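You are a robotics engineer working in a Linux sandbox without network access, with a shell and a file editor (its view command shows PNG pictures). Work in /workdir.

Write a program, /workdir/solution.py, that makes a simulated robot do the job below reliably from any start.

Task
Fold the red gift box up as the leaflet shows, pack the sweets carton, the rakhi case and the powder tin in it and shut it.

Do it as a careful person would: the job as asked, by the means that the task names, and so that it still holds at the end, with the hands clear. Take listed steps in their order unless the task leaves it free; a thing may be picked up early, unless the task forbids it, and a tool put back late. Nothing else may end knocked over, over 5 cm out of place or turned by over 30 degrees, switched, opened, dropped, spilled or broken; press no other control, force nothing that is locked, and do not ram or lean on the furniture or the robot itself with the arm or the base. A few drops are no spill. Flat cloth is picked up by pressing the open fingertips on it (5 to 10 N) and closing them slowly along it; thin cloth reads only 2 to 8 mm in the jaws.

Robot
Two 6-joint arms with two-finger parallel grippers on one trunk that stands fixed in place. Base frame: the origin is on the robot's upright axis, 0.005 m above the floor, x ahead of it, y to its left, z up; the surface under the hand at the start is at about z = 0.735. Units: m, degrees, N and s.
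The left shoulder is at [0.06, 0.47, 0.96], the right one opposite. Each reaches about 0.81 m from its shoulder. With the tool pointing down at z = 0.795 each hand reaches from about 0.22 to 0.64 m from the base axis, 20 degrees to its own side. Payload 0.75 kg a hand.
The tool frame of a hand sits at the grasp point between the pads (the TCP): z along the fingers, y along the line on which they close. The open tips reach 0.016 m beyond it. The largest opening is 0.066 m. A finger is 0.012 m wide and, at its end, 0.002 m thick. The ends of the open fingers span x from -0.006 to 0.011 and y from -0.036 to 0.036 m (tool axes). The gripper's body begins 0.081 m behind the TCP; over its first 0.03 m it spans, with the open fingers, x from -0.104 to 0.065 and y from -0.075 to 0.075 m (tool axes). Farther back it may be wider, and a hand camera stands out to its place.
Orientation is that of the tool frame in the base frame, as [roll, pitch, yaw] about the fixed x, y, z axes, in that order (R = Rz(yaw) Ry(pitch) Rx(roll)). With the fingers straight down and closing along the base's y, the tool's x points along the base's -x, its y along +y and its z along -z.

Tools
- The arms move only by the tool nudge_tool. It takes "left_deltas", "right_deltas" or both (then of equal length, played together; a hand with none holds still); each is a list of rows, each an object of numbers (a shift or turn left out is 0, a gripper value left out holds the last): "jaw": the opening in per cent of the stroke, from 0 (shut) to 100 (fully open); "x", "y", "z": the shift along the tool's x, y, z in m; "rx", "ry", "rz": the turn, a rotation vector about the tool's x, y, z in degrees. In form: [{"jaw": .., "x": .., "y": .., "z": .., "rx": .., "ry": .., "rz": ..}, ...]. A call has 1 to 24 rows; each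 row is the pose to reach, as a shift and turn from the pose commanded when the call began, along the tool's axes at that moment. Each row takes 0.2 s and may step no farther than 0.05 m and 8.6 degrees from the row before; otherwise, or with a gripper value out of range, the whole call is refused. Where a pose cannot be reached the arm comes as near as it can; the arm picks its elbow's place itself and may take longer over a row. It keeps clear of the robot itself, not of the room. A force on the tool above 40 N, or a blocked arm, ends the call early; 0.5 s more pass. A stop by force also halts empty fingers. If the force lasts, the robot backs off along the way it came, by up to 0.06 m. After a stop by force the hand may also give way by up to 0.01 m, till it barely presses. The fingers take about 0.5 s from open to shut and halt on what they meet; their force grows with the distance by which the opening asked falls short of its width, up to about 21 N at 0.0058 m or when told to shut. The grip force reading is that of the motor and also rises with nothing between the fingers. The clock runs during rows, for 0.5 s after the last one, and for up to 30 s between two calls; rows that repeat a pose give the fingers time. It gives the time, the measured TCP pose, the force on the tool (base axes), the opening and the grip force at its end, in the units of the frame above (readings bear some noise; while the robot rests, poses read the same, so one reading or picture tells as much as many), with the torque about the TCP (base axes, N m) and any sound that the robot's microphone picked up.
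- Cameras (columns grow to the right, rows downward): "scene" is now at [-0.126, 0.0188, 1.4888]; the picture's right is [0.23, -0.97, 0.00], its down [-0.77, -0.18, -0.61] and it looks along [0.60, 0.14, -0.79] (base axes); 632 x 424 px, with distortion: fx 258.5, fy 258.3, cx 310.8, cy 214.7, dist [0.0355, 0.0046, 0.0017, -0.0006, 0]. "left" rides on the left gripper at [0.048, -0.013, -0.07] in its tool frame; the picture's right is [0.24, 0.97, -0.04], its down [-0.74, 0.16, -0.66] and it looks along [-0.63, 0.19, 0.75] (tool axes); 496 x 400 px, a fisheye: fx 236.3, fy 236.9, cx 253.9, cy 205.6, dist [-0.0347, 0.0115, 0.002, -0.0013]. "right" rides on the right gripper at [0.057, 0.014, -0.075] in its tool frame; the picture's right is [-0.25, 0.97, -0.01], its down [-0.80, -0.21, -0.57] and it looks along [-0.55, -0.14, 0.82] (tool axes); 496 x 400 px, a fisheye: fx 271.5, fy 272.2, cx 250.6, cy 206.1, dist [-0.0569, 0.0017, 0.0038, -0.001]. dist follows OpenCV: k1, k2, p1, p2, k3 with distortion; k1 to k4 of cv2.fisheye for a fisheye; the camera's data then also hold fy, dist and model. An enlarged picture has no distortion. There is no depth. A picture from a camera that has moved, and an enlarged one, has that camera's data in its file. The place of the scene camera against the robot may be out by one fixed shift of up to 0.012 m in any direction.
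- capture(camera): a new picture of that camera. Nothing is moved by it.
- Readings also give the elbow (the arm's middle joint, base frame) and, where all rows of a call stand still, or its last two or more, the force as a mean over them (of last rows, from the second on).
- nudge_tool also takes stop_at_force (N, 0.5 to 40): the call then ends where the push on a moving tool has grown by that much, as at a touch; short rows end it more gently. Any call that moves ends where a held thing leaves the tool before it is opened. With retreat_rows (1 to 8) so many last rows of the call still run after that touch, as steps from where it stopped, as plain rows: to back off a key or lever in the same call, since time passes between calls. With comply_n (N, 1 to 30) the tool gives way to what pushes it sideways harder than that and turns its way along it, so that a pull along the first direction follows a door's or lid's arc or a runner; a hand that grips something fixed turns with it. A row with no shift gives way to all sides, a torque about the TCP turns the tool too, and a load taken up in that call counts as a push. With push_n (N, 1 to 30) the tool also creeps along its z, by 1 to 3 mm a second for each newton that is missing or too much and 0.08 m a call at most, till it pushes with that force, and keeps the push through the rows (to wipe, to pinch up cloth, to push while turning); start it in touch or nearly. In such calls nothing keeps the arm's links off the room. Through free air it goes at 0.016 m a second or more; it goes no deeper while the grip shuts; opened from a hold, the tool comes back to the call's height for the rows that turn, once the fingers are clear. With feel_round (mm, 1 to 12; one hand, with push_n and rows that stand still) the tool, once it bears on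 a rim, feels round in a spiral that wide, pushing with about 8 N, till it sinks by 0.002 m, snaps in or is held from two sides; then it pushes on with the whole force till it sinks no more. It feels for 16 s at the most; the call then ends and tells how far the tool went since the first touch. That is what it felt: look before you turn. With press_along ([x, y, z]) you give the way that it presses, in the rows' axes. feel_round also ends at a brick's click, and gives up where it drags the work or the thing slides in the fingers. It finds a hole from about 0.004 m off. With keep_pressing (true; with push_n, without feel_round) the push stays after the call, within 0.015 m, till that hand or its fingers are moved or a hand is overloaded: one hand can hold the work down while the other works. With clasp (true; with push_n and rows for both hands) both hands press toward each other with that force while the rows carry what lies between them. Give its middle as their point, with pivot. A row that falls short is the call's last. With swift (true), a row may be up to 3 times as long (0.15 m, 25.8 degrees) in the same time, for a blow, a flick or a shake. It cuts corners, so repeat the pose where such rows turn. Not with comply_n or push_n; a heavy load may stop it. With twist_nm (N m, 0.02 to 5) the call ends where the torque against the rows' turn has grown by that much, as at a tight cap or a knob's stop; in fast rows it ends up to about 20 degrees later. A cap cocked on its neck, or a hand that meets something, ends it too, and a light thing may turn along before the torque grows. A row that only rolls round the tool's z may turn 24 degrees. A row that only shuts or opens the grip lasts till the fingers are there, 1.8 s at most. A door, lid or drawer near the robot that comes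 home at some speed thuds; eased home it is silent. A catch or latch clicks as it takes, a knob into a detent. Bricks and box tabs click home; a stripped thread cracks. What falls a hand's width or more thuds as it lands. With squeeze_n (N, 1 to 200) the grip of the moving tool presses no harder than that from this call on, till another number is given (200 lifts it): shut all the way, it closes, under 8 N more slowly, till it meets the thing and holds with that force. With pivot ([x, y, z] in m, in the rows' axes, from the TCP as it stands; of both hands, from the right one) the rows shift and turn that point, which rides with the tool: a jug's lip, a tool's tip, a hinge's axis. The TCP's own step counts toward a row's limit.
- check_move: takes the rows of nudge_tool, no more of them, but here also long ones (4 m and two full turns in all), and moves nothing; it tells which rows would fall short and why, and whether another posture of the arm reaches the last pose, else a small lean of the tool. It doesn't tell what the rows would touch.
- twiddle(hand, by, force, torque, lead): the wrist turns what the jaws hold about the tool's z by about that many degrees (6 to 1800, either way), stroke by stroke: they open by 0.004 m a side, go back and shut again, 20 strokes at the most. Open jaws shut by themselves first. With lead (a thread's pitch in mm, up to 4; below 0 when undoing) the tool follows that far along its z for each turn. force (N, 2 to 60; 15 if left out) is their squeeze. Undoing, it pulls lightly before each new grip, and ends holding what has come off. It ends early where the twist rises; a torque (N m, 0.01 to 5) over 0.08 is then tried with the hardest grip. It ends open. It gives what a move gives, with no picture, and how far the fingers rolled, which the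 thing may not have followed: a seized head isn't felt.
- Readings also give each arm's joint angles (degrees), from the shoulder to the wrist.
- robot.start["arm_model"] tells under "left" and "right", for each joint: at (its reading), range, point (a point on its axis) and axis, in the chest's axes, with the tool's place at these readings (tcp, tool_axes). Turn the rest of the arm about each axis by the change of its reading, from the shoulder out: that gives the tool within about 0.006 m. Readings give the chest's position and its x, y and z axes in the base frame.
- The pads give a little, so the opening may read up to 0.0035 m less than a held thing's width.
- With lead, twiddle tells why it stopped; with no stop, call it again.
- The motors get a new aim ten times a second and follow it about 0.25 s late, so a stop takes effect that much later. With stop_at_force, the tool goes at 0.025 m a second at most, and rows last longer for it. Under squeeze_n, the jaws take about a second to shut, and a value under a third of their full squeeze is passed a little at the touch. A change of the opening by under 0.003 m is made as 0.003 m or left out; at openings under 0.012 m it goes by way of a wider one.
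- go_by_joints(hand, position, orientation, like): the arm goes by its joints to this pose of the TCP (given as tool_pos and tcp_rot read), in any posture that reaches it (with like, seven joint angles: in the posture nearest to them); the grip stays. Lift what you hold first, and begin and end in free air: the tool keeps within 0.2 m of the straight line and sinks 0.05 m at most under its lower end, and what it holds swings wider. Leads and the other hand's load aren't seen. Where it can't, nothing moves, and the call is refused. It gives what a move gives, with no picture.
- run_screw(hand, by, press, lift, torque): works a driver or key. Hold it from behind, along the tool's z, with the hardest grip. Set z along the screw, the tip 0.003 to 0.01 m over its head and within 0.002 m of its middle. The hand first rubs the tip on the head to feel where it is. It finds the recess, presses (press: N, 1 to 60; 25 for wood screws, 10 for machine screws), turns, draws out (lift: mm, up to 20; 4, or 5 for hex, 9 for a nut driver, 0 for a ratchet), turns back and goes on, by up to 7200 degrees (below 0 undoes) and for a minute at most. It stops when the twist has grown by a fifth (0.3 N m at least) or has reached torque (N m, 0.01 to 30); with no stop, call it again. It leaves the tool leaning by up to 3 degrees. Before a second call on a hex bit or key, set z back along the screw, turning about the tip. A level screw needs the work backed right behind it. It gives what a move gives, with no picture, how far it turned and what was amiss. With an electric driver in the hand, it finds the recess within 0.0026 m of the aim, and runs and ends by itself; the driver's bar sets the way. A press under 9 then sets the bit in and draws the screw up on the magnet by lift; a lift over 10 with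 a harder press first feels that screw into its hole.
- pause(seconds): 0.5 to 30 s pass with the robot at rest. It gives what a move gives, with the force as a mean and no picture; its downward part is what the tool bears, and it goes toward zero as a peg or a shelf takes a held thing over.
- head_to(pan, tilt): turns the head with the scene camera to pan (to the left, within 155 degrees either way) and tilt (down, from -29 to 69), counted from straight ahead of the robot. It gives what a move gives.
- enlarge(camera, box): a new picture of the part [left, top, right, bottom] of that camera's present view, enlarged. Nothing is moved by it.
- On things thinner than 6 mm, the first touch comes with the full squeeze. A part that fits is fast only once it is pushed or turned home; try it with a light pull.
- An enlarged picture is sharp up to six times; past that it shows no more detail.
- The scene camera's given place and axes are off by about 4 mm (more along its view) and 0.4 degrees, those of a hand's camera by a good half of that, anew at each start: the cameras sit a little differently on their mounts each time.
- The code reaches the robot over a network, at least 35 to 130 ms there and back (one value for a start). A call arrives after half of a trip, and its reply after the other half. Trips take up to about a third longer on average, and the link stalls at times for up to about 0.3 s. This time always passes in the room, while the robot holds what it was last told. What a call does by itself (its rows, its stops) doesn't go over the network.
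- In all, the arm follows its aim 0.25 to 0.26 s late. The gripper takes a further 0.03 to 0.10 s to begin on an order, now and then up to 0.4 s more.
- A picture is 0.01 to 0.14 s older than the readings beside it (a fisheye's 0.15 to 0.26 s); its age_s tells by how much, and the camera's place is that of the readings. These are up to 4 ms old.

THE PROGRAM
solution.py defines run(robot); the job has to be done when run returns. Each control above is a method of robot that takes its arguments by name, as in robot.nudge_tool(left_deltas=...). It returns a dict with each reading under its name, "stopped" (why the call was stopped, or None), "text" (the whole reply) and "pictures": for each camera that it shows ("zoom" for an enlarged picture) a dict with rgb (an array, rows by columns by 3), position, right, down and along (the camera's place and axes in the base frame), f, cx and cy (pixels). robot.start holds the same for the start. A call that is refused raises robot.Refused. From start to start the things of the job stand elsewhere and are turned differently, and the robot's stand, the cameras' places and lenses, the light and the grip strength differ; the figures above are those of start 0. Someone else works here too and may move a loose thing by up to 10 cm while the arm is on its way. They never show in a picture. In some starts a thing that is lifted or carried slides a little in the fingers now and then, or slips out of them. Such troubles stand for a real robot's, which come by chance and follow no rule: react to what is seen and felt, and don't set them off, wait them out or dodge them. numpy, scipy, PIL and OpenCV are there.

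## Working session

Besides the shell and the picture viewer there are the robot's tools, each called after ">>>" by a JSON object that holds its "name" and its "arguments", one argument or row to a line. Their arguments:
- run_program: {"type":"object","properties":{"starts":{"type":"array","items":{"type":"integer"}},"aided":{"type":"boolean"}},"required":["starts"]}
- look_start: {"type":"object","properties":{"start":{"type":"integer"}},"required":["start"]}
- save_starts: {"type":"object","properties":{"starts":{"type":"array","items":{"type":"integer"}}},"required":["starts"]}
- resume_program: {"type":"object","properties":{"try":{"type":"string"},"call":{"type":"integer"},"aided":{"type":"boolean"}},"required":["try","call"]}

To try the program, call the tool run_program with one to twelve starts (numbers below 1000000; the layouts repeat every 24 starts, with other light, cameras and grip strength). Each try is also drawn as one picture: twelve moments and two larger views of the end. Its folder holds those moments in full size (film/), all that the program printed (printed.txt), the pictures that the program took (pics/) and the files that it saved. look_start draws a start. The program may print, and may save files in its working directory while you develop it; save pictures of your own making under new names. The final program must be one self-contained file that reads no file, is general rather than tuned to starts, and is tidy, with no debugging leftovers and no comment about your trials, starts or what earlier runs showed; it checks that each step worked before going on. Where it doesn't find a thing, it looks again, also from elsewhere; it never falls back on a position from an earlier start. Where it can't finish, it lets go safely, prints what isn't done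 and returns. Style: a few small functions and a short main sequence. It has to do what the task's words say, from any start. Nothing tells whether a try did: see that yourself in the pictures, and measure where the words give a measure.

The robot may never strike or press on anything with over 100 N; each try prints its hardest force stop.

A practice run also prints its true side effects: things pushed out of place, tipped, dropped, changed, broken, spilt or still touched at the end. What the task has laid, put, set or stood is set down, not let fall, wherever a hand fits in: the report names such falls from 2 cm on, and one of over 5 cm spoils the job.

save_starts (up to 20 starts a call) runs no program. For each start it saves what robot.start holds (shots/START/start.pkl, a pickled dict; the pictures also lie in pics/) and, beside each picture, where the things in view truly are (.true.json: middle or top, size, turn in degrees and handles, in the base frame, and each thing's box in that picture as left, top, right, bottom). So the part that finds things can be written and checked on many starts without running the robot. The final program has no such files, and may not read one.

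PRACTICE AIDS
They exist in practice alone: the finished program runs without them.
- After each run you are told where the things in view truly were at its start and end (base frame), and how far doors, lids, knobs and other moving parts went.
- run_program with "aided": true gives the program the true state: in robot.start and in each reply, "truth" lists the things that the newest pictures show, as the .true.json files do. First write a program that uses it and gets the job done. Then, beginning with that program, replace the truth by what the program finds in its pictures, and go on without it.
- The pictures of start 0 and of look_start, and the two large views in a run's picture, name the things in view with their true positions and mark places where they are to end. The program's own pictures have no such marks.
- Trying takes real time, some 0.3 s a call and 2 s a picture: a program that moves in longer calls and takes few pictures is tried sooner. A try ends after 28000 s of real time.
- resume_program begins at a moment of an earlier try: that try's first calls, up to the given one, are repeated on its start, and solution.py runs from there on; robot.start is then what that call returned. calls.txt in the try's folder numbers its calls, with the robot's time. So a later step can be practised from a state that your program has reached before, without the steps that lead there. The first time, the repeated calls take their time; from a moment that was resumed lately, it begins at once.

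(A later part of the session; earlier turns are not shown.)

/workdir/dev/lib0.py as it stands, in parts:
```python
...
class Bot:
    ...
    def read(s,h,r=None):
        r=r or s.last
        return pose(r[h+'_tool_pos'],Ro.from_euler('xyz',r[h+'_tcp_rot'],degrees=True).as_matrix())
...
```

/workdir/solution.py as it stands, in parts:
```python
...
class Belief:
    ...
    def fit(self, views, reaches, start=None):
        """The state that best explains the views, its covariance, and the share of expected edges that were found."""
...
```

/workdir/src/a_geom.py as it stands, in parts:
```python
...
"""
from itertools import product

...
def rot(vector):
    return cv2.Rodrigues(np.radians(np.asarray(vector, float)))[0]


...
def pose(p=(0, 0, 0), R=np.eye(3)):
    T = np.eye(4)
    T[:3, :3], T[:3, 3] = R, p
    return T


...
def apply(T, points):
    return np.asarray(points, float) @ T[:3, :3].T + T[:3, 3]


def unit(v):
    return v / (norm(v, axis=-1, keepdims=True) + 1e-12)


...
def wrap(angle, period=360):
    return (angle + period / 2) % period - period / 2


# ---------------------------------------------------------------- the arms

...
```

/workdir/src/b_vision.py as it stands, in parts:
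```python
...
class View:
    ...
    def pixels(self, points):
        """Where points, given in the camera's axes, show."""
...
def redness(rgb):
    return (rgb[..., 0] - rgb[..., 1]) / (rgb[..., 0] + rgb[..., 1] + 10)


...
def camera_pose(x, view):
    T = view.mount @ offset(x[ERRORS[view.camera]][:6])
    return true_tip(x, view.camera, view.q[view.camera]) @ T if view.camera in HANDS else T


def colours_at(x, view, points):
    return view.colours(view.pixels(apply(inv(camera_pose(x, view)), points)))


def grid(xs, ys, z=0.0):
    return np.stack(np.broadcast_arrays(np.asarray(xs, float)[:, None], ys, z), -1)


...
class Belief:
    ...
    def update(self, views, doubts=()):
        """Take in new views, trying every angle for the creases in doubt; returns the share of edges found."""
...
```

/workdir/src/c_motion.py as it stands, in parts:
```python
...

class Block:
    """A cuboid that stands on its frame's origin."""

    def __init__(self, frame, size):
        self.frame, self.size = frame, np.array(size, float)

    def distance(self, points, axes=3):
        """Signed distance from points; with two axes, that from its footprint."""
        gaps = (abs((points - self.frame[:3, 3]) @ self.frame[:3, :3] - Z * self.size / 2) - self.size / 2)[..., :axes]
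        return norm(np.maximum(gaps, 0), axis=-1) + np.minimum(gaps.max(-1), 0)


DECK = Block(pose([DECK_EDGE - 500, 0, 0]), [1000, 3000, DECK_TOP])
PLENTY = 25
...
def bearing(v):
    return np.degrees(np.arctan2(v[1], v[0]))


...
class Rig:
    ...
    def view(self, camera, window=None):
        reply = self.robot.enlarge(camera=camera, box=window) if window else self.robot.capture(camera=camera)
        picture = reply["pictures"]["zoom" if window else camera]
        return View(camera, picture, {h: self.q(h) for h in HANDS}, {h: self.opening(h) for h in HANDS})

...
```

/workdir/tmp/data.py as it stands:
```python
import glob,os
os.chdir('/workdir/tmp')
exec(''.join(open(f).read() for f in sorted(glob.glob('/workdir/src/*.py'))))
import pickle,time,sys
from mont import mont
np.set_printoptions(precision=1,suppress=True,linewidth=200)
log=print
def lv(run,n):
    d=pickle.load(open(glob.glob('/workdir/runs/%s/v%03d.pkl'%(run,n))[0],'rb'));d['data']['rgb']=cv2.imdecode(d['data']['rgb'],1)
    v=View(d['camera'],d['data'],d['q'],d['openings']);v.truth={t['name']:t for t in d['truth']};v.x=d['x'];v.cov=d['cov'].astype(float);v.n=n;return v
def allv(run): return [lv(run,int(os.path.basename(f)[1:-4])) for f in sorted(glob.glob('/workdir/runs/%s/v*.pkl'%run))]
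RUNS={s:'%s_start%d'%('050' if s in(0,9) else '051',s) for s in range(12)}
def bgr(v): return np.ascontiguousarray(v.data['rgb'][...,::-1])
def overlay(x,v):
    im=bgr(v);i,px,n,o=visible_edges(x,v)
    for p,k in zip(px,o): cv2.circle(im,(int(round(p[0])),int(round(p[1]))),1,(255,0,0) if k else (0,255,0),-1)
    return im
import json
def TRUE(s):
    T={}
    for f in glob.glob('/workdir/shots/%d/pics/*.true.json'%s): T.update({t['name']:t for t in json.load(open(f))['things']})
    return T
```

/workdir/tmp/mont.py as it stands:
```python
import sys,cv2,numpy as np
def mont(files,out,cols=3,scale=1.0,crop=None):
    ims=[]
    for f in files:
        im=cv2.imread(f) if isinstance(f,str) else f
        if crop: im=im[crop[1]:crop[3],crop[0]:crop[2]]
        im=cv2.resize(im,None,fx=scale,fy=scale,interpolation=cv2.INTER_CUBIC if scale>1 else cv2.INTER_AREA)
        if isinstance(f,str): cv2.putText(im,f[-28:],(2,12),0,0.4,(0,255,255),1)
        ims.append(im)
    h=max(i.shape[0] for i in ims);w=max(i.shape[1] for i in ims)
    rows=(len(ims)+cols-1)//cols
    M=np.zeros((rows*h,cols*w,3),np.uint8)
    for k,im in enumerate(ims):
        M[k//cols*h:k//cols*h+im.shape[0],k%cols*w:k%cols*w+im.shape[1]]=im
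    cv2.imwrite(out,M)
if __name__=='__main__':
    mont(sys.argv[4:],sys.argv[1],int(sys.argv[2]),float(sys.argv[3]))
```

```bash
cd /workdir; python3 - <<'E'
p='src/c_motion.py';s=open(p).read()
i=s.index('class Block:');j=s.index('DECK = Block')
blk=s[i:j];s=s[:i]+s[j:];open(p,'w').write(s)
p='src/a_geom.py';s=open(p).read()
s=s.replace('# ---------------------------------------------------------------- the arms',blk+'# ---------------------------------------------------------------- the arms')
s=s.replace('from itertools import product','from collections import namedtuple\nfrom itertools import product')
open(p,'w').write(s)
E
cat > src/b_wares.py <<'E'

# A kind of thing is known by the outline of its top, inside which a weighted sum of red, green and blue is the higher.
Kind = namedtuple("Kind", "sizes height symmetry tint cell")
GIFTS = {"sweets carton": Kind([(103, 49), (110, 52), (117, 55)], 20, 180, (0, 1, -1), 2),
         "rakhi case": Kind([(52, 52), (57, 57)], 18, 90, (-1, 0.7, 0.3), 2),
         "powder tin": Kind([(45, 45), (49, 49)], 19, 0, (-0.3, 0, 1), 2)}
BOARD = Kind(list(product((266, 280, 294), (141, 151, 161))), 9, 180, (-1.5, -0.5, 2.4), 3)
TIN_LABEL = 0.82


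def outline(kind, size):
    """Points round a top, or round the pale label on a round one, and their inward normals."""
    if not kind.symmetry:
        out = np.array([rot(Z * angle)[0] for angle in range(0, 360, 6)])
        return out * size[0] / 2 * TIN_LABEL, -out
    corners = np.array([(1, 1, 0), (-1, 1, 0), (-1, -1, 0), (1, -1, 0), (1, 1, 0)]) * [*size[:2], 0] / 2
    rows = np.array([(a + unit(b - a) * t, np.cross(Z, unit(b - a)))
                     for a, b in zip(corners, corners[1:]) for t in np.arange(2, norm(b - a) - 1, 2)])
    return rows[:, 0], rows[:, 1]


def match_outline(tint, cell, shapes, turns):
    """Where on a map one of some outlines best follows its steps: score, shift from the middle, turn and number of the outline."""
    slope = np.dstack(np.gradient(cv2.GaussianBlur(tint.astype(np.float32), (0, 0), 0.8)))
    slope /= norm(slope, axis=2, keepdims=True) + 5
    half = int(max(norm(points, axis=1).max() for points, _ in shapes) / cell) + 1
    matches = []
    for (k, (points, normals)), turn in product(enumerate(shapes), turns):
        template, R = np.zeros((2 * half + 1, 2 * half + 1, 2), np.float32), rot(Z * turn)[:2]
        np.add.at(template, tuple(np.round(R @ points.T / cell + half).astype(int)), normals @ R.T / len(points))
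        _, score, _, (j, i) = cv2.minMaxLoc(cv2.matchTemplate(slope, template, cv2.TM_CCORR))
        matches.append((score, [(i + half - len(tint) // 2) * cell, (j + half - len(tint) // 2) * cell, 0], turn, k))
    return max(matches)


def map_points(centre, reach, cell):
    steps = np.arange(-(reach // cell), reach // cell + 1) * cell
    return centre + grid(steps, steps)


def spot(x, view, kind, foot, reach):
    """The likeliest place of a thing near a point of the surface that it stands on."""
    points = map_points(foot + Z * kind.height, reach + int(norm(kind.sizes[-1]) / 2), kind.cell)
    _, shift, turn, k = match_outline(colours_at(x, view, points) @ kind.tint, kind.cell,
                                      [outline(kind, size) for size in kind.sizes], range(0, kind.symmetry or 1, 3))
    return Block(pose(foot + shift, rot(Z * turn)), [*kind.sizes[k], kind.height])


def refine(x, view, kind, block):
    """A block moved and scaled to fit a view, and the share of its outline that shows there."""
    points, normals = outline(kind, block.size)

    def changed(change):
        scale = 1 + change[3] / block.size[0]
        return Block(block.frame @ pose([*change[:2], 0], rot(Z * change[2] * bool(kind.symmetry))), block.size * [scale, scale, 1])

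    def steps(change, gap):
        new = changed(change)
        rings = points * new.size / block.size + Z * kind.height + np.multiply.outer([gap, -gap], normals)
        return np.subtract(*colours_at(x, view, apply(new.frame, rings)) @ kind.tint)

    def misfit(change, gaps):
        return -sum((s / (abs(s) + 20)).mean() for s in (steps(change, gap) for gap in gaps)) + (change[3] / 30) ** 2

    change = np.zeros(4)
    for gaps in (4, 2), (2, 0.7):
        change = minimize(misfit, change, (gaps,), "Nelder-Mead",
                          options={"initial_simplex": change + gaps[1] * np.eye(5, 4), "xatol": 0.05, "fatol": 1e-3}).x
    return changed(change), (steps(change, 1.5) > 10).mean()

E
cd tmp; cat > r.py <<'E'
exec(open('data.py').read())
ims=[]
def draw(im,x,v,k,b):
    p=v.pixels(apply(inv(camera_pose(x,v))@b.frame,outline(k,b.size)[0]+Z*k.height))
    for q in p: cv2.circle(im,tuple(np.round(q).astype(int).tolist()),1,(255,0,0),-1)
for s in range(12):
    V=allv(RUNS[s]);x=V[-1].x;T=TRUE(s)
    for v in V: T.update(v.truth)
    g=x[:3]-1000*np.array(T['red gift box']['centre']);v=V[-7] if s!=8 else V[0];im=bgr(v);o=[];t=time.time()
    c=1000*np.array(T['rakhi case']['centre'])+g;c[2]=x[2]+9
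    for i,(n,k) in enumerate(GIFTS.items()):
        b,sh=refine(x,v,k,spot(x,v,k,c,220));draw(im,x,v,k,b)
        e=b.frame[:3,3]-g-1000*np.array(T[n]['centre'])
        o.append('%.2f %s %.0f %.0f'%(sh,e[:2].round().astype(int),wrap(bearing(b.frame[:3,0])-T[n]['yaw'],k.symmetry or 1),b.size[0]-1000*T[n]['size'][0]))
        if i!=1 and s!=8:
            b2,sh=refine(x,V[-2+i//2],k,spot(x,V[-2+i//2],k,b.frame[:3,3],20));o[-1]+=' %s %.2f %s'%(V[-2+i//2].camera[0],sh,np.r_[(b2.frame-b.frame)[:2,3],b2.size[0]-b.size[0]])
    b,sh=refine(x,v,BOARD,spot(x,v,BOARD,c-9*Z,60));draw(im,x,v,BOARD,b);ims.append(im)
    print(s,' | '.join(o),'| %.2f'%sh,'%.1fs'%(time.time()-t))
mont(ims,'m.png',4,0.7)
E
python3 r.py
```

```text
0 1.00 [2 1] -0 -0 l 0.96 [-1.8  0.5  0.7] | 0.97 [1 0] -0 -1 | 1.00 [2 0] 0 -1 l 1.00 [-1.2  1.1  0.5] | 0.91 2.2s
1 1.00 [1 0] 0 -1 l 1.00 [-0.5  0.8  0.9] | 0.96 [-2 -1] -0 -1 | 1.00 [-1  0] 0 -1 l 1.00 [ 0.3 -0.1  0. ] | 0.92 2.2s
2 1.00 [3 0] -0 -0 l 1.00 [-0.8 -0.4  1.1] | 0.93 [0 1] -0 -0 | 1.00 [1 0] 0 -1 l 0.88 [-0.6  2.3  3.7] | 0.73 2.2s
3 1.00 [-2  0] 0 -0 l 1.00 [0.8 0.5 0.1] | 0.94 [-1  0] -0 -1 | 1.00 [1 0] 0 -1 l 1.00 [-0.1 -1.   0.5] | 1.00 2.1s
4 1.00 [-2  1] 0 0 l 1.00 [ 0.8  0.7 -1.8] | 0.93 [-1  1] -0 -1 | 1.00 [-4  1] 0 4 l 0.97 [ 1.7  1.8 -1.8] | 0.87 2.2s
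5 1.00 [-2 -1] -0 -0 l 1.00 [0.1 1.8 0. ] | 0.95 [-2 -2] 0 -3 | 1.00 [-2 -1] 0 -1 l 0.98 [-1.3  3.   3.2] | 1.00 2.2s
6 1.00 [-1 -1] -0 -0 l 1.00 [-0.3  1.7 -1.8] | 0.84 [ 2 -1] -0 -2 | 1.00 [-2  0] 0 4 l 1.00 [ 1.   1.8 -1.9] | 0.81 2.2s
7 1.00 [ 2 -1] -1 -0 l 1.00 [ 0.8  1.5 -1.8] | 0.93 [ 3 -2] -0 -2 | 1.00 [ 3 -3] 0 -2 l 1.00 [-1.2  2.7  0. ] | 0.97 2.2s
8 0.86 [-1  0] 0 0 | 0.94 [-1  1] 1 0 | 1.00 [0 3] 0 5 | 0.79 1.9s
9 1.00 [-1  0] -0 0 l 0.99 [-0.8  2.2  2.2] | 0.90 [1 0] 1 -3 | 1.00 [1 0] 0 -1 l 1.00 [-0.4  0.   0.7] | 0.91 2.2s
10 1.00 [-1  0] 0 -1 l 1.00 [-1.   1.4  0.2] | 0.96 [-1  0] -1 -1 | 1.00 [-1  0] 0 4 l 1.00 [-1.7  2.  -1.3] | 0.94 2.2s
11 1.00 [-1  0] 0 1 l 1.00 [0.3 0.4 0.6] | 0.94 [-2  0] 0 -2 | 1.00 [-1  1] 0 -1 l 1.00 [ 1.2 -0.6  0.8] | 1.00 2.2s
```

View /workdir/tmp/m.png

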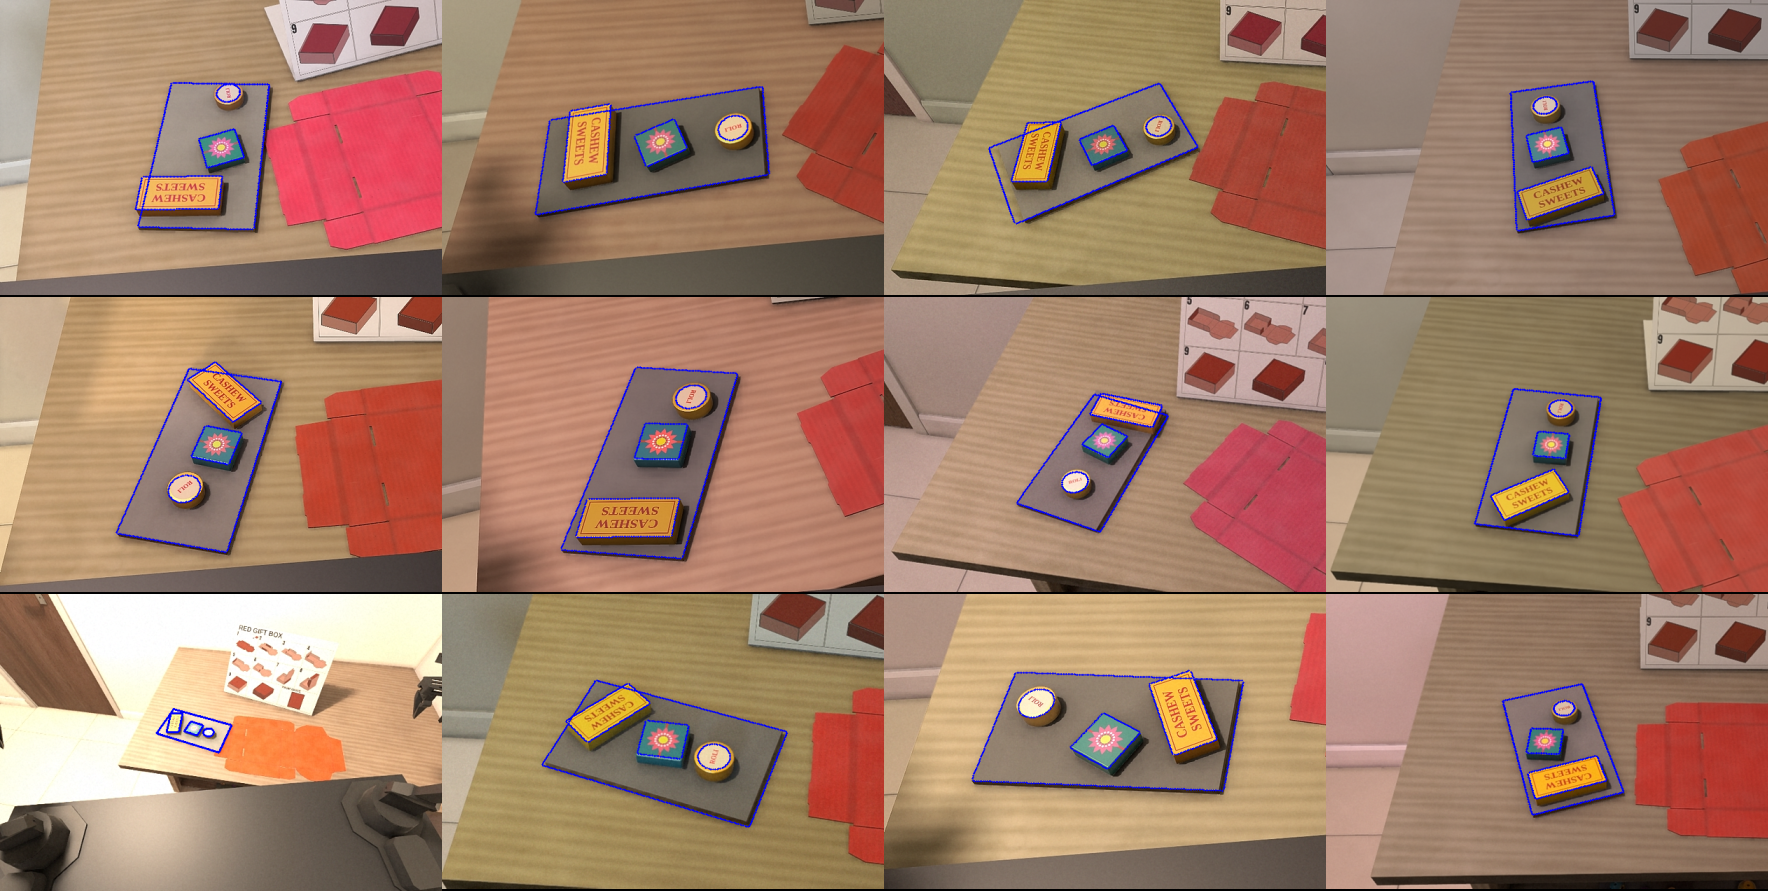

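```bash
cd /workdir; cat >> src/b_wares.py <<'E'

def find_leaflet(x, view):
    """The leaflet, a pale board that stands behind the box, as a block that leans back with it."""
    def paleness(points):
        rgb = colours_at(x, view, points)
        return 200 * rgb[..., 2] / (rgb.max(-1) + 1), redness(rgb) > view.red

    centre, cell = np.array([680, x[1], x[2]]), 3
    pale, red = paleness(map_points(centre, 420, cell))
    pale[cv2.dilate(red.astype(np.uint8), np.ones((3, 3))) > 0] = np.nan
    foot = grid([0], np.arange(-190, 191, 2))[0]
    _, shift, turn, _ = match_outline(pale, cell, [(foot, foot * 0 + X)], np.arange(-45, 45, 1.5))
    frame = pose(centre + shift, rot(Z * turn) @ rot(Y * LEAFLET_LEAN))
    ys = np.arange(-330, 331, 3)
    profile = np.percentile(paleness(apply(frame, grid(np.arange(5, 150, 3), ys)[..., ::-1]))[0], 75, axis=0)
    sides = ys[profile > (np.median(profile[80:-80]) + np.median(np.r_[profile[:25], profile[-25:]])) / 2][[0, -1]]
    print(_,sides)
    return Block(frame @ pose((45, sides.mean(), 0)), (90, np.ptp(sides) + 30, 300))

E
sed -i 's/^TIN_LABEL = 0.82/TIN_LABEL, LEAFLET_LEAN = 0.82, 12/; s/    slope = np.dstack(np.gradient(cv2.GaussianBlur(tint.astype(np.float32), (0, 0), 0.8)))/    slope = np.nan_to_num(np.dstack(np.gradient(cv2.GaussianBlur(tint.astype(np.float32), (3, 3), 0))))/' src/b_wares.py
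cd tmp; cat > r2.py <<'E'
exec(open('data.py').read())
ims=[]
def wire(im,x,v,b):
    c=np.array(list(product((-.5,.5),(-.5,.5),(0,1))))*b.size;p=v.pixels(apply(inv(camera_pose(x,v))@b.frame,c)).round().astype(int).tolist()
    for i,j in((0,1),(1,3),(3,2),(2,0),(0,4),(2,6)): cv2.line(im,p[i],p[j],(255,0,0),1)
for s in range(12):
    V=allv(RUNS[s]);x=V[-1].x;v=V[0];im=bgr(v);T=TRUE(s)
    b=find_leaflet(x,v);wire(im,x,v,b);ims.append(im[30:280,130:500]);o=[];t=time.time()
    for n,k in GIFTS.items():
        g,sh=refine(x,v,k,spot(x,v,k,np.array([500,0,x[2]+9]),450));o.append('%.2f %.0f'%(sh,norm(g.frame[:2,3]-1000*np.array(T[n]['centre'][:2]))))
        o.append('(%.2f %.2f)'%tuple(refine(x,w,k,spot(x,w,k,x[:3]+d,100))[1] for w,d in((V[1],[0,-50,9]),(V[-6 if s!=8 else 0],[330,-50,9]))))
    print(s,b.frame[:2,3],*o,'%.1f'%(time.time()-t))
mont(ims,'m.png',4,1.1)
E
python3 r2.py
```

```text
0 [-195  246]
0 [ 631.9 -182.5] 0.87 4 (0.17 0.00) 0.92 3 (0.47 0.23) 1.00 3 (0.12 0.53) 4.6
0 [-222  192]
1 [ 622.4 -116.7] 1.00 7 (0.00 0.00) 0.66 6 (0.29 0.13) 1.00 4 (0.20 0.42) 4.6
0 [-210  207]
2 [ 630.2 -216.7] 0.99 3 (0.28 0.00) 0.51 1 (0.29 0.41) 0.85 1 (0.17 0.57) 4.6
0 [-219  198]
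3 [ 713.7 -212.6] 0.99 1 (0.00 0.00) 0.56 2 (0.29 0.23) 1.00 3 (0.28 0.55) 4.5
0 [-186  231]
4 [ 632.6 -227.6] 0.98 8 (0.17 0.00) 0.66 6 (0.31 0.33) 1.00 6 (0.43 0.70) 4.4
0 [-201  213]
5 [747.4 -61.6] 1.00 3 (0.00 0.00) 0.70 2 (0.30 0.32) 0.98 2 (0.22 0.53) 4.2
0 [-195  222]
6 [ 642.  -233.8] 0.40 2 (0.34 0.00) 0.31 1 (0.29 0.18) 1.00 1 (0.17 0.45) 4.3
0 [-201  228]
7 [ 653.2 -389.5] 1.00 8 (0.00 0.00) 0.42 8 (0.29 0.37) 0.60 8 (0.23 0.55) 4.5
0 [-228  189]
8 [ 665.4 -275.8] 0.86 5 (0.31 0.00) 0.94 6 (0.27 0.44) 1.00 6 (0.32 0.63) 4.4
0 [-219  198]
9 [ 660.3 -335.6] 1.00 4 (0.18 0.00) 0.68 5 (0.39 0.43) 1.00 2 (0.23 0.40) 4.3
0 [-219  198]
10 [679.6 -66.1] 1.00 2 (0.18 0.00) 0.81 2 (0.43 0.08) 1.00 1 (0.38 0.40) 4.2
0 [-216  207]
11 [ 726.5 -313.5] 1.00 5 (0.00 0.00) 0.58 6 (0.30 0.17) 0.82 7 (0.37 0.53) 4.2
```

View /workdir/tmp/m.png

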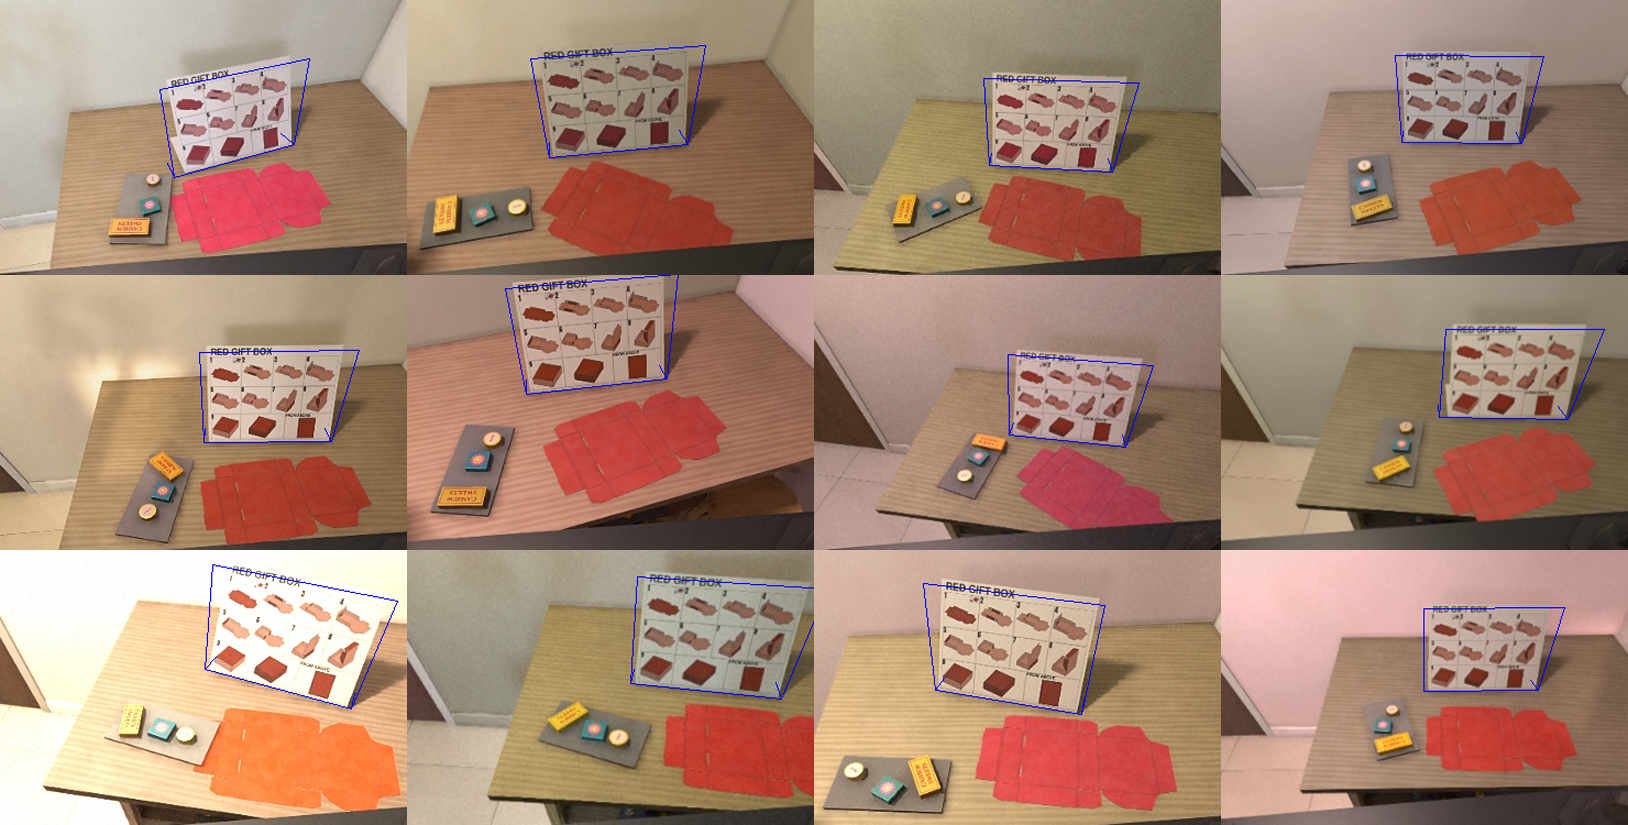

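```bash
cd /workdir; python3 - <<'E'
p='src/b_wares.py';s=open(p).read()
s=s[:s.index('def find_leaflet')]+'''def find_leaflet(x, view):
    """The leaflet, a pale board that stands behind the box, as a block that leans back from its foot; or None."""
    centre, cell = np.array([680, x[1], x[2]]), 3
    rgb = colours_at(x, view, map_points(centre, 450, cell))
    pale = 200 * rgb[..., 2] / (rgb.max(-1) + 1)
    pale[cv2.dilate(np.uint8(redness(rgb) > view.red), np.ones((3, 3))) > 0] = np.nan
    foot = grid([0], np.arange(-LEAFLET[1] / 2, LEAFLET[1] / 2, 2))[0]
    score, shift, turn, _ = match_outline(pale, cell, [(foot, foot * 0 + X)], np.arange(-45, 45, 1.5))
    frame = pose(centre + shift, rot(Z * turn) @ rot(Y * LEAFLET_LEAN)) @ pose(X * LEAFLET[0] / 2)
    return Block(frame, LEAFLET + 20 * Y) if score > 0.3 else None

'''
s=s.replace('TIN_LABEL, LEAFLET_LEAN = 0.82, 12','TIN_LABEL = 0.82\nLEAFLET, LEAFLET_LEAN = np.array([120, 424, 350]), 20')
open(p,'w').write(s)
E
cd tmp; cat > r2.py <<'E'
exec(open('data.py').read())
_m=match_outline
def match_outline(*a):
    r=_m(*a);print('%.2f'%r[0],end=' ');return r
for s in range(12):
    V=allv(RUNS[s]);x=V[-1].x;v=V[0]
    b=find_leaflet(x,v);F=b.frame@pose(-X*60)@pose(R=rot(-Y*20));w=V[-6] if s!=8 else v
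    def sc(l,y):
        c=colours_at(x,w,apply(F@pose(R=rot(Y*l)),grid(np.arange(5,300,4),np.array([y-2,y+2]))[...,::-1]))[...,2];d=c[:,1]-c[:,0];return (d/(abs(d)+10)).mean()
    print(max((round(sc(l,y),2),l,y) for l in range(5,35) for y in range(-240,-180,2)))
E
python3 r2.py
```

```text
0.69 (np.float32(0.83), 30, -216)
0.66 (np.float32(0.75), 30, -214)
0.64 (np.float32(0.87), 30, -214)
0.58 (np.float32(0.8), 30, -214)
0.67 (np.float32(0.88), 30, -214)
0.62 (np.float32(0.82), 31, -212)
0.57 (np.float32(0.87), 32, -212)
0.57 (np.float32(0.83), 31, -210)
0.69 (np.float32(0.83), 28, -216)
0.73 (np.float32(0.84), 30, -210)
0.61 (np.float32(0.88), 27, -220)
0.52 (np.float32(0.71), 30, -216)
```

```bash
cd /workdir; sed -i 's/np.array(\[120, 424, 350\]), 20/np.array([120, 424, 400]), 30/' src/b_wares.py
for r in 038 043 044 045 046; do echo "## $r"; awk '/^def run\(robot\)/{f=1} /^Rig.look/{g=1;next} g||f' runs/${r}_start0/solution.py; done
```

```text
## 038
def run(robot):
    rig=load(robot,'/workdir/runs/031_start0/state268.pkl');h='right';B=rig.belief.box;N=('front','rim','inner','side')
    def pin(z,way=None): return astride(B,(-35,-105,z),66,0,flip if way is None else way)
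    flip=rig.roomiest(h,(0,1),lambda way:[pin(2,way)]);log(flip)
    rig.rise(h,90);rig.travel(h,pin(90),jaw=66,squeeze_n=200);rig.move(h,[pin(10)]);rig.move(h,[pin(CARD)],step=4,push=-20*Z)
    h='left';L=40
    def pt(f,t,r,off=0): return np.array([-50,74.5,.75])+rot(X*f)@Y*57+rot(X*t)@[0,r,-off]
    def low(p,w): return astride(B,p,-w,-L,0)
    def up(p,w): return astride(B,p,w,-L,0)
    a=42
    def scoop(t,off=0): return pt(0,t,51,off)-23*rot(X*(90-L))@Y
    rig.travel(h,low(scoop(a,4)+[0,40,60],40),jaw=40);rig.move(h,[low(scoop(a,4)+[0,25,15],40)]);rig.settle(h,1.5)
    rig.move(h,[low(scoop(a,4),40),low(scoop(50,1),40),low(scoop(50,0),0)],step=6,jaw=[40,40,0],squeeze_n=12,rest=2);tr(rig,'grip','left',*N);log(fing(rig,h))
    for f0 in (0,35):
        rig.move(h,[low(pt(f,50,28),0) for f in np.linspace(f0,f0+35,6)[1:]],step=9);tr(rig,f0+35,'left',*N);log(fing(rig,h))
    rig.wait(5)
    rig.move(h,[low(pt(45,50,28),0)],step=9);rig.move(h,[low(pt(45,50,28),0)],jaw=50);rig.move(h,[low(pt(45,50,80),0),up([-50,190,50],30)],jaw=[50,30]);tr(rig,'out','scene',*N);save(rig)
    rig.move(h,[up([-50,150,50],30)],step=9)
    for f,t,r in((55,75,30),(72,100,40),(83,130,42),(85,160,38),(86,180,34),(87,200,30),(87,220,27),(87,235,25)):
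        p=pt(f,t,r,1);w=30 if t<130 else (77.5-p[1])/np.cos(np.radians(L));w=max(w,30) if t<200 else w
        rig.move(h,[up(p,w)],step=7,jaw=[w]);tr(rig,(f,t,r),'left',*N);log(fing(rig,h))
    save(rig)
    h='right'
    rig.rise(h,90);tr(rig,'free','scene',*N);save(rig)
## 043
def run(robot):
    rig=load(robot,'/workdir/runs/042_start0/state364.pkl');h='left';B=rig.belief.box;N=('front','rim','inner','side')
    def jaw(w,**k): rig.reply=rig.robot.nudge_tool(right_deltas=[{'jaw':w/.66}]*3,**k);tr(rig,('jaw',w,k),'right',*N);log(fing(rig,'right'))
    y=85
    def press(z): return astride(B,(-55,y-14,z),0,-48,1)
    jaw(9);jaw(0,squeeze_n=25)
    for f in(18,12,6,26):
        rig.move(h,[press(51)],step=4,push=-f*Z,rest=5);tr(rig,f,'right',*N);log(fing(rig,h))
    save(rig);jaw(8);jaw(0,squeeze_n=25);tr(rig,'pressed','scene',*N)
    rig.rise(h,100);tr(rig,'left off','right',*N)
    jaw(25);tr(rig,'open','scene',*N);save(rig)
## 044
def hold(*a): pass
def run(robot):
    rig=load(robot,'/workdir/runs/043_start0/state386.pkl');h='right';bel=rig.belief
    rig.aim[h]=rig.q(h);rig.heading[h]=np.zeros(6);rig.command[h]=rig.command_for(h,rig.aim[h],np.zeros(3),rig.heading[h])
    rig.travel('left',PARK['left']);rig.rise(h,140);rig.swing(h,rig.command[h])
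    for n in('front','rim','inner','far side','near side','far front ear','near front ear'): bel.expect(n,89.5,.01)
    bel.x[:2]=390,-191;rig.travel(h,bel.box@pose((0,-100,110),attitude(0,0,0)),rest=1,jaw=66,squeeze_n=200);rig.look('scene',h)
    h='left';B=bel.box
    def press(z): return astride(B,(0,62,z),0,-45,0)
    rig.travel(h,press(110),jaw=0);rig.move(h,[press(60)]);rig.settle(h,1.5);rig.move(h,[press(48)],step=4,push=-15*Z);log(fing(rig,h))
    for n in('far back ear','near back ear'): turn_ear(rig,n,146)
    save(rig)
    lift_edge(rig,'flap');save(rig)
## 045
def run(robot):
    global AID
    rig=load(robot,'/workdir/runs/044_start0/state428.pkl');bel=rig.belief;B=bel.box;N=('back','lid','flap','wing');AID=False
    def press(t,z=0): return astride(B,np.array([-20,75.25,0])+rot(-X*t)@Z*53.5+[0,-15,-4.5+z],0,-52,0)
    def down(t): return B[:3,:3]@rot(-X*(t-3))@Z*-15
    h='left';rig.rise(h,70);rig.move(h,[press(0,12)]);rig.settle(h,1.5);rig.move(h,[press(0)],step=4,push=down(3));log(fing(rig,h))
    rig.travel('right',B@pose((0,-370,130),attitude(90,55,-90)),jaw=50,squeeze_n=200)
    for t in(6,12,18):
        rig.move(h,[press(t)],step=3,push=down(t));log(fing(rig,h));tr(rig,t,'scene',*N)
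    bel.x[3]=18;bel.cov[3,3]=16;bel.expect('back',-5,4);bel.expect('lid',-1,2)
    for n in('flap','far wing','near wing'): bel.expect(n,-2,3)
    rig.look('scene','right');log(bel.x[:6]);save(rig)
    h='right'
    E=apply(inv(B)@panel_frames(bel.box,bel.angles)['flap'],(0,-313.3,.75));log('E',E)
    R=attitude(90,55,-90)
    rig.move(h,[B@pose(E-25*R[:,2],R),B@pose(E+20*R[:,2],R)],step=15)
    rig.move(h,[B@pose(E+20*R[:,2],R)],jaw=0,squeeze_n=12,rest=3);log(fing(rig,h));tr(rig,'grip','scene',*N)
    def at(b,l,f,out=0): return panel_frames(B,{'back':b,'lid':l,'flap':f})['flap']@pose((0,-293-out,.75),attitude(90,90,-90))
    rig.move(h,[at(25,8,5)],step=12)
    rig.move('left',[press(9),press(0)],step=4,push=down(3));log(fing(rig,'left'));tr(rig,'flat','scene',*N);save(rig)
    for b in(50,75,90):
        rig.move(h,[at(a,a/3,0) for a in np.linspace(b-20,b,4)],step=15);tr(rig,b,'scene',*N);log(fing(rig,h))
    rig.wait(6);tr(rig,'peak','scene',*N);save(rig)
    rig.move(h,[at(a,a/3,0) for a in np.linspace(90,52,6)],step=15)
    rig.move(h,[at(52,17,0)],jaw=40,rest=1);rig.move(h,[at(52,17,0,50)]);bel.x[3]=0;bel.cov[3]=bel.cov[:,3]=0;bel.cov[3,3]=1e-4
    sync(rig,'free','scene','right');save(rig)
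## 046
N=('back','lid','flap','wing')
def roll(rig,name,grips,states,back):
    h='right';bel=rig.belief;B=bel.box;A=bel.angles
    def at(s,G): return panel_frames(B,A|s)[name]@G
    def ramp(s0,s1,n): return [{k:(A|s0)[k]+t*(s1[k]-(A|s0)[k]) for k in s1} for t in np.linspace(0,1,n)]
    go=ramp({},states,12)
    G=rig.roomiest(h,[g@pose(R=rot(Z*r)) for g in grips for r in(0,180)],lambda G:[at(s,G) for s in go],0)
    rig.rise(h,260);rig.travel(h,at({},G@pose(-75*Z)),jaw=36,rest=1);rig.look('scene',h);A=bel.angles;B=bel.box
    rig.move(h,[at({},G)],step=15);rig.move(h,[at({},G)],jaw=0,squeeze_n=12,rest=3);log(fing(rig,h))
    rig.move(h,[at(s,G) for s in ramp({},states,12)],step=10);rig.wait(DWELL);tr(rig,'peak '+name,h,*N);tr(rig,'','scene',*N)
    rig.move(h,[at(s,G) for s in ramp(states,back,6)],step=10);rig.move(h,[at(back,G)],jaw=20,rest=1);rig.move(h,[at(back,G@pose(-75*Z))],rest=1)
    for k in('back','lid','flap'): bel.expect(k,A[k],4)
    for k in back: bel.expect(k,back[k],8)
    rig.look('scene',h);save(rig)
def run(robot):
    rig=load(robot,'/workdir/runs/045_start0/state462.pkl');bel=rig.belief;h='right'
    for n,s in(('far wing',1),('near wing',-1)):
        roll(rig,n,[pose((s*122,-234,.75),attitude(90+s*20,90,90))],{n:146},{n:88})
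    roll(rig,'flap',[pose((20,-298,.75),attitude(90,90,90))],{'flap':108,'back':32,'lid':12},{'flap':65,'back':36,'lid':15})
    B=bel.box
    def vee(b,l,f,out=0):
        F=panel_frames(np.eye(4),{'back':b,'lid':l,'flap':f});a=apply(F['lid'],(20,-247,0));p=apply(F['flap'],(20,-291,0))
        w=norm(p-a);return astride(B,p,-w,min(50,180-b-l-f/2),way)@pose(-out*Z),w
    def poses(k):
        nonlocal way;way=k;return [vee(37,16,60)[0],vee(70,32,178)[0]]
    way=0;way=rig.roomiest(h,(0,1),poses)
    A=bel.angles;b,l,f=A['back'],A['lid'],A['flap']
    rig.travel(h,vee(b,l,f,60)[0],jaw=40,squeeze_n=200)
    for S in([(b,l,f),(54,24,f+5),(70,32,f+10)],[(70,32,85),(70,32,100)],[(70,32,115),(70,32,130)],[(70,32,150),(70,32,165)]):
        P=[vee(*s) for s in S];rig.move(h,[p[0] for p in P],jaw=[p[1] for p in P],step=8);tr(rig,S[-1],'scene',*N);log(fing(rig,h))
    rig.move(h,[vee(70,32,178)[0]],jaw=0,squeeze_n=12,rest=3);tr(rig,'flat','scene',*N);log(fing(rig,h));save(rig)
```

```bash
cd /workdir; for r in 039 040 042; do echo "## $r"; awk '/^def run\(robot\)/{f=1} f' runs/${r}_start0/solution.py; done; ./lg 038 | cut -c1-130; ./lg 043 | cut -c1-130
```

```text
## 039
def run(robot):
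    rig=load(robot,'/workdir/runs/038_start0/state306.pkl');h='right';B=rig.belief.box;N=('front','rim','inner','side')
    def pt(x,t,r,off=1): return np.array([x,73,57])+rot(X*t)@[0,r,-off]
    def at(p,w,way=None): return astride(B,p,w,0,flip if way is None else way)
    def up(p,w): return astride(B,p,w,-40,0)
    o=rig.balls('left',rig.aimed('left'),30)
    flip=rig.roomiest(h,(0,1),lambda way:[at((50,35,30),50,way)],50,o);log(flip)
    rig.travel(h,at((50,36,90),50),jaw=50);rig.move(h,[at(pt(50,200,38),50),at(pt(50,222,38),42)],jaw=[50,42],step=8);tr(rig,'r','right',*N);log(fing(rig,h))
    rig.move('left',[up((-50,50,60),45),up((-50,90,100),45)],jaw=[45,45]);park(rig,'left')
    for t,w in((240,28),(255,16),(265,8),(270,0)):
        p=pt(50,t,38);p[1]=min(p[1],73-w/2)
        rig.move(h,[at(p,w)],step=5,jaw=[w],rest=2);tr(rig,t,h,*N);log(fing(rig,h))
    save(rig);rig.wait(5);tr(rig,'pinched','scene',*N)
    for z in(15,11):
        rig.move(h,[at((50,73,z),0)],step=2,rest=2);tr(rig,z,h,*N);log(fing(rig,h))
    save(rig)
    rig.move(h,[at((50,73,19),0)],jaw=30,rest=2);tr(rig,'open','scene',*N);log(fing(rig,h));save(rig)
## 040
def run(robot):
    rig=load(robot,'/workdir/runs/039_start0/state329.pkl');h='right';N=('front','rim','inner','side');r=rig.robot
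    def raw(tag,rows,**k):
        rig.reply=r.nudge_tool(right_deltas=rows,**k);log(tag,fing(rig,h));tr(rig,tag,h,*N)
    log(list(robot.start.keys()))
    c=r.check_move(right_deltas=[{'z':-0.001}]);log(list(c.keys()),c['text'])
    c=r.check_move(right_deltas=[{'z':-0.9}]);log(c['text'])
    raw('down',[{'z':.006},{'z':.012},{'z':.016}])
    raw('shut',[{'jaw':0}]*4,squeeze_n=200);log(rig.reply['text'])
    raw('d',[{'z':.004},{'z':.008}])
    raw('d',[{'z':.004},{'z':.008}])
    rig.wait(4);tr(rig,'w',h,*N)
    raw('open',[{'jaw':25}]*3)
    raw('shut',[{'jaw':0}]*4)
    save(rig)
## 042
def run(robot):
    rig=load(robot,'/workdir/runs/040_start0/state345.pkl');h='left';B=rig.belief.box;N=('front','rim','inner','side')
    def jaw(w,**k): rig.reply=rig.robot.nudge_tool(right_deltas=[{'jaw':w/.66}]*3,**k);tr(rig,('jaw',w,k),'right',*N);log(fing(rig,'right'))
    log(fing(rig,'right'));jaw(0);jaw(0,squeeze_n=8)
    y=85
    def press(z): return astride(B,(-55,y-14,z),0,-48,1)
    rig.travel(h,press(110),jaw=0);rig.move(h,[press(60)]);rig.settle(h,1.5)
    for f in(3,8,14,20,26):
        rig.move(h,[press(51)],step=4,push=-f*Z,rest=5);tr(rig,f,'right',*N);log(fing(rig,h))
    save(rig);jaw(10);jaw(0,squeeze_n=8);tr(rig,'pressed','scene',*N)
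    rig.rise(h,100);tr(rig,'left off','right',*N)
    jaw(25);tr(rig,'open','scene',*N);save(rig)
0
278 grip {inner 43.8, rim 2.4, front 3.3, nfe 82.8, ns 85.6, ffe 83.5, fs 81.6} ([0.389, -0.205, 0.736], 1.0, 0)
[-47. 149.2 23.3] [-47. 148.1 24.2] w1.4 F9.6 [ 6 -9 -2]
280 35 {inner 23.5, rim -1.2, front 29.4, nfe 82.8, ns 85.6, ffe 83.5, fs 81.6} ([0.388, -0.204, 0.736], 1.0, 0)
[-48.2 142. 48.5] [-48.2 140.9 49.4] w1.4 F13.2 [ 1 -1 -10]
282 70 {inner -8.5, rim -4.0, nfe 85.7, front 65.5, ns 83.6, ffe 84.6, fs 81.1} ([0.388, -0.204, 0.736], 1.0, 0)
[-48. 115.5 72.7] [-48. 114.4 73.6] w1.4 F12.4 [-8 14 2]
287 out {inner 7.1, ns 83.6, rim -0.3, front 34.7, nfe 83.2, fs 80.9} ([0.388, -0.204, 0.736], 1.0, 0)
saved at call 287
290 (55, 75, 30) {inner 17.1, rim 2.5, nfe 83.7, front 55.9, ns 83.3, ffe 83.9, fs 80.9} ([0.388, -0.204, 0.736], 1.0, 0)
[-46.7 140.7 55.2] [-46.6 117.3 74.7] w30.4 F0.0 [-8 11 4]
292 (72, 100, 40) {inner 24.3, rim 4.5, nfe 86.3, front 71.6, ns 82.3, ffe 85.7, fs 80.3} ([0.388, -0.204, 0.736], 1.0, 0)
[-45.5 111.8 74. ] [-45.4 88.5 93.5] w30.4 F0.0 [-8 14 2]
294 (83, 130, 42) {inner 26.1, rim 4.9, nfe 89.7, front 89.9, ns 82.1, ffe 89.8, fs 79.9} ([0.388, -0.204, 0.736], 1.0, 0)
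[-45.5 81.2 70.2] [-45.4 57.8 89.6] w30.4 F0.1 [-8 15 2]
296 (85, 160, 38) {inner 49.8, rim 9.0, nfe 90.6, front 90.3, ns 82.1, ffe 91.1, fs 80.4} ([0.388, -0.204, 0.736], 1.0, 0)
[-45.7 77.2 48. ] [-45.5 44.3 76.4] w43.4 F1.0 [-7 11 6]
298 (86, 180, 34) {nfe 90.8, rim 11.5, inner 63.0, front 90.3, ns 82.1, ffe 91.2, fs 81.2} ([0.388, -0.204, 0.736], 1.0, 0)
[-45.8 76. 38.2] [-45.6 43.1 67. ] w43.7 F0.8 [-4 6 6]
300 (87, 200, 30) {nfe 92.0, rim 11.5, inner 81.5, front 90.7, ns 82.0, ffe 92.1, fs 82.0} ([0.388, -0.204, 0.736], 1.0, 0)
[-45.3 75.5 31.5] [-45.3 47.3 56.1] w37.4 F1.7 [ 2 -2 7]
302 (87, 220, 27) {nfe 89.6, rim 8.4, inner 96.3, front 89.7, ns 82.8, ffe 89.6, fs 82.8} ([0.388, -0.204, 0.736], 1.0, 0)
[-45.5 76.1 33.2] [-45.5 54. 52.6] w29.4 F5.2 [ 9 -13 -1]
304 (87, 235, 25) {nfe 89.6, rim 7.6, inner 101.1, front 89.9, ns 83.1, ffe 89.6, fs 83.1} ([0.388, -0.204, 0.736], 1.0, 0)
[-45.2 76. 37. ] [-45.1 58.1 52.7] w23.8 F8.8 [ 8 -14 0]
saved at call 304
306 free {nfe 89.6, rim 7.5, inner 105.4, front 89.9, ns 83.6, ffe 89.6, fs 83.6} ([0.388, -0.205, 0.736], 1.0, 0)
saved at call 306
366 (jaw, 9, {}) {rim 83.1, inner 87.1, front 89.2, fs 88.9, ns 88.9} ([0.398, -0.19, 0.736], 1.0, 0)
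[66.7 91.3 28.4] [66.7 80.1 27.9] w11.2 F7.7 [-4 -3 0]
368 (jaw, 0, {squeeze_n 25}) {rim 82.4, inner 88.1, front 89.2, fs 88.9, ns 88.9} ([0.398, -0.19, 0.736], 1.0, 0)
[66.7 91. 28.4] [66.8 80.5 27.9] w10.5 F21.1 [-3 -3 0]
370 18 {rim 79.6, inner 91.8, front 89.6, fs 88.8, ns 88.8} ([0.398, -0.19, 0.736], 1.0, 0)
[-55.1 71.8 50.2] [-55.1 71.8 50.2] w0.0 F12.2 [0 1 8]
372 12 {rim 72.2, inner 108.0, front 90.0, fs 88.7, ns 88.7} ([0.397, -0.191, 0.736], 1.0, 0)
[-55.4 71.2 51.1] [-55.4 71.2 51.1] w0.0 F12.3 [-2 4 7]
374 6 {rim 71.7, inner 108.6, front 90.4, fs 88.7, ns 88.7} ([0.397, -0.191, 0.736], 1.0, 0)
[-55.5 71.1 51.2] [-55.5 71.1 51.2] w0.0 F11.5 [-2 2 1]
376 26 {rim 74.3, inner 106.0, front 90.3, fs 88.8, ns 88.8} ([0.397, -0.191, 0.736], 1.0, 0)
[-55.9 71.1 50.4] [-55.9 71.1 50.4] w0.0 F11.9 [-3 6 30]
saved at call 376
 !! 377 heard click, click
378 (jaw, 8, {}) {rim 92.7, inner 87.8, front 89.5, ns 89.4, fs 89.4} ([0.397, -0.191, 0.736], 0.0, 0)
[65.4 89.8 28.7] [65.4 82.5 28.4] w7.3 F0.1 [-6 -5 -1]
380 (jaw, 0, {squeeze_n 25}) {rim 92.8, inner 87.7, front 89.5, ns 89.4, fs 89.4} ([0.397, -0.191, 0.736], 0.0, 0)
[65.5 89.2 28.7] [65.5 83.3 28.4] w5.9 F20.8 [1 2 1]
381 pressed {nfe 89.6, rim 92.8, inner 87.7, front 89.5, ns 89.4, fs 89.4} ([0.397, -0.191, 0.736], 0.0, 0)
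383 left off {rim 91.8, front 90.3, fs 89.4, nfe 89.9, ns 89.4} ([0.394, -0.188, 0.736], 0.0, 0)
385 (jaw, 25, {}) {rim 90.2, front 89.5, fs 89.4, nfe 89.6, ns 89.4} ([0.394, -0.188, 0.736], 0.0, 0)
[65.6 98.8 28.7] [65.5 74. 27.6] w24.8 F0.0 [-5 -4 0]
386 open {rim 90.2, front 89.5, fs 89.4, nfe 89.6, ns 89.4} ([0.394, -0.188, 0.736], 0.0, 0)
saved at call 386
```

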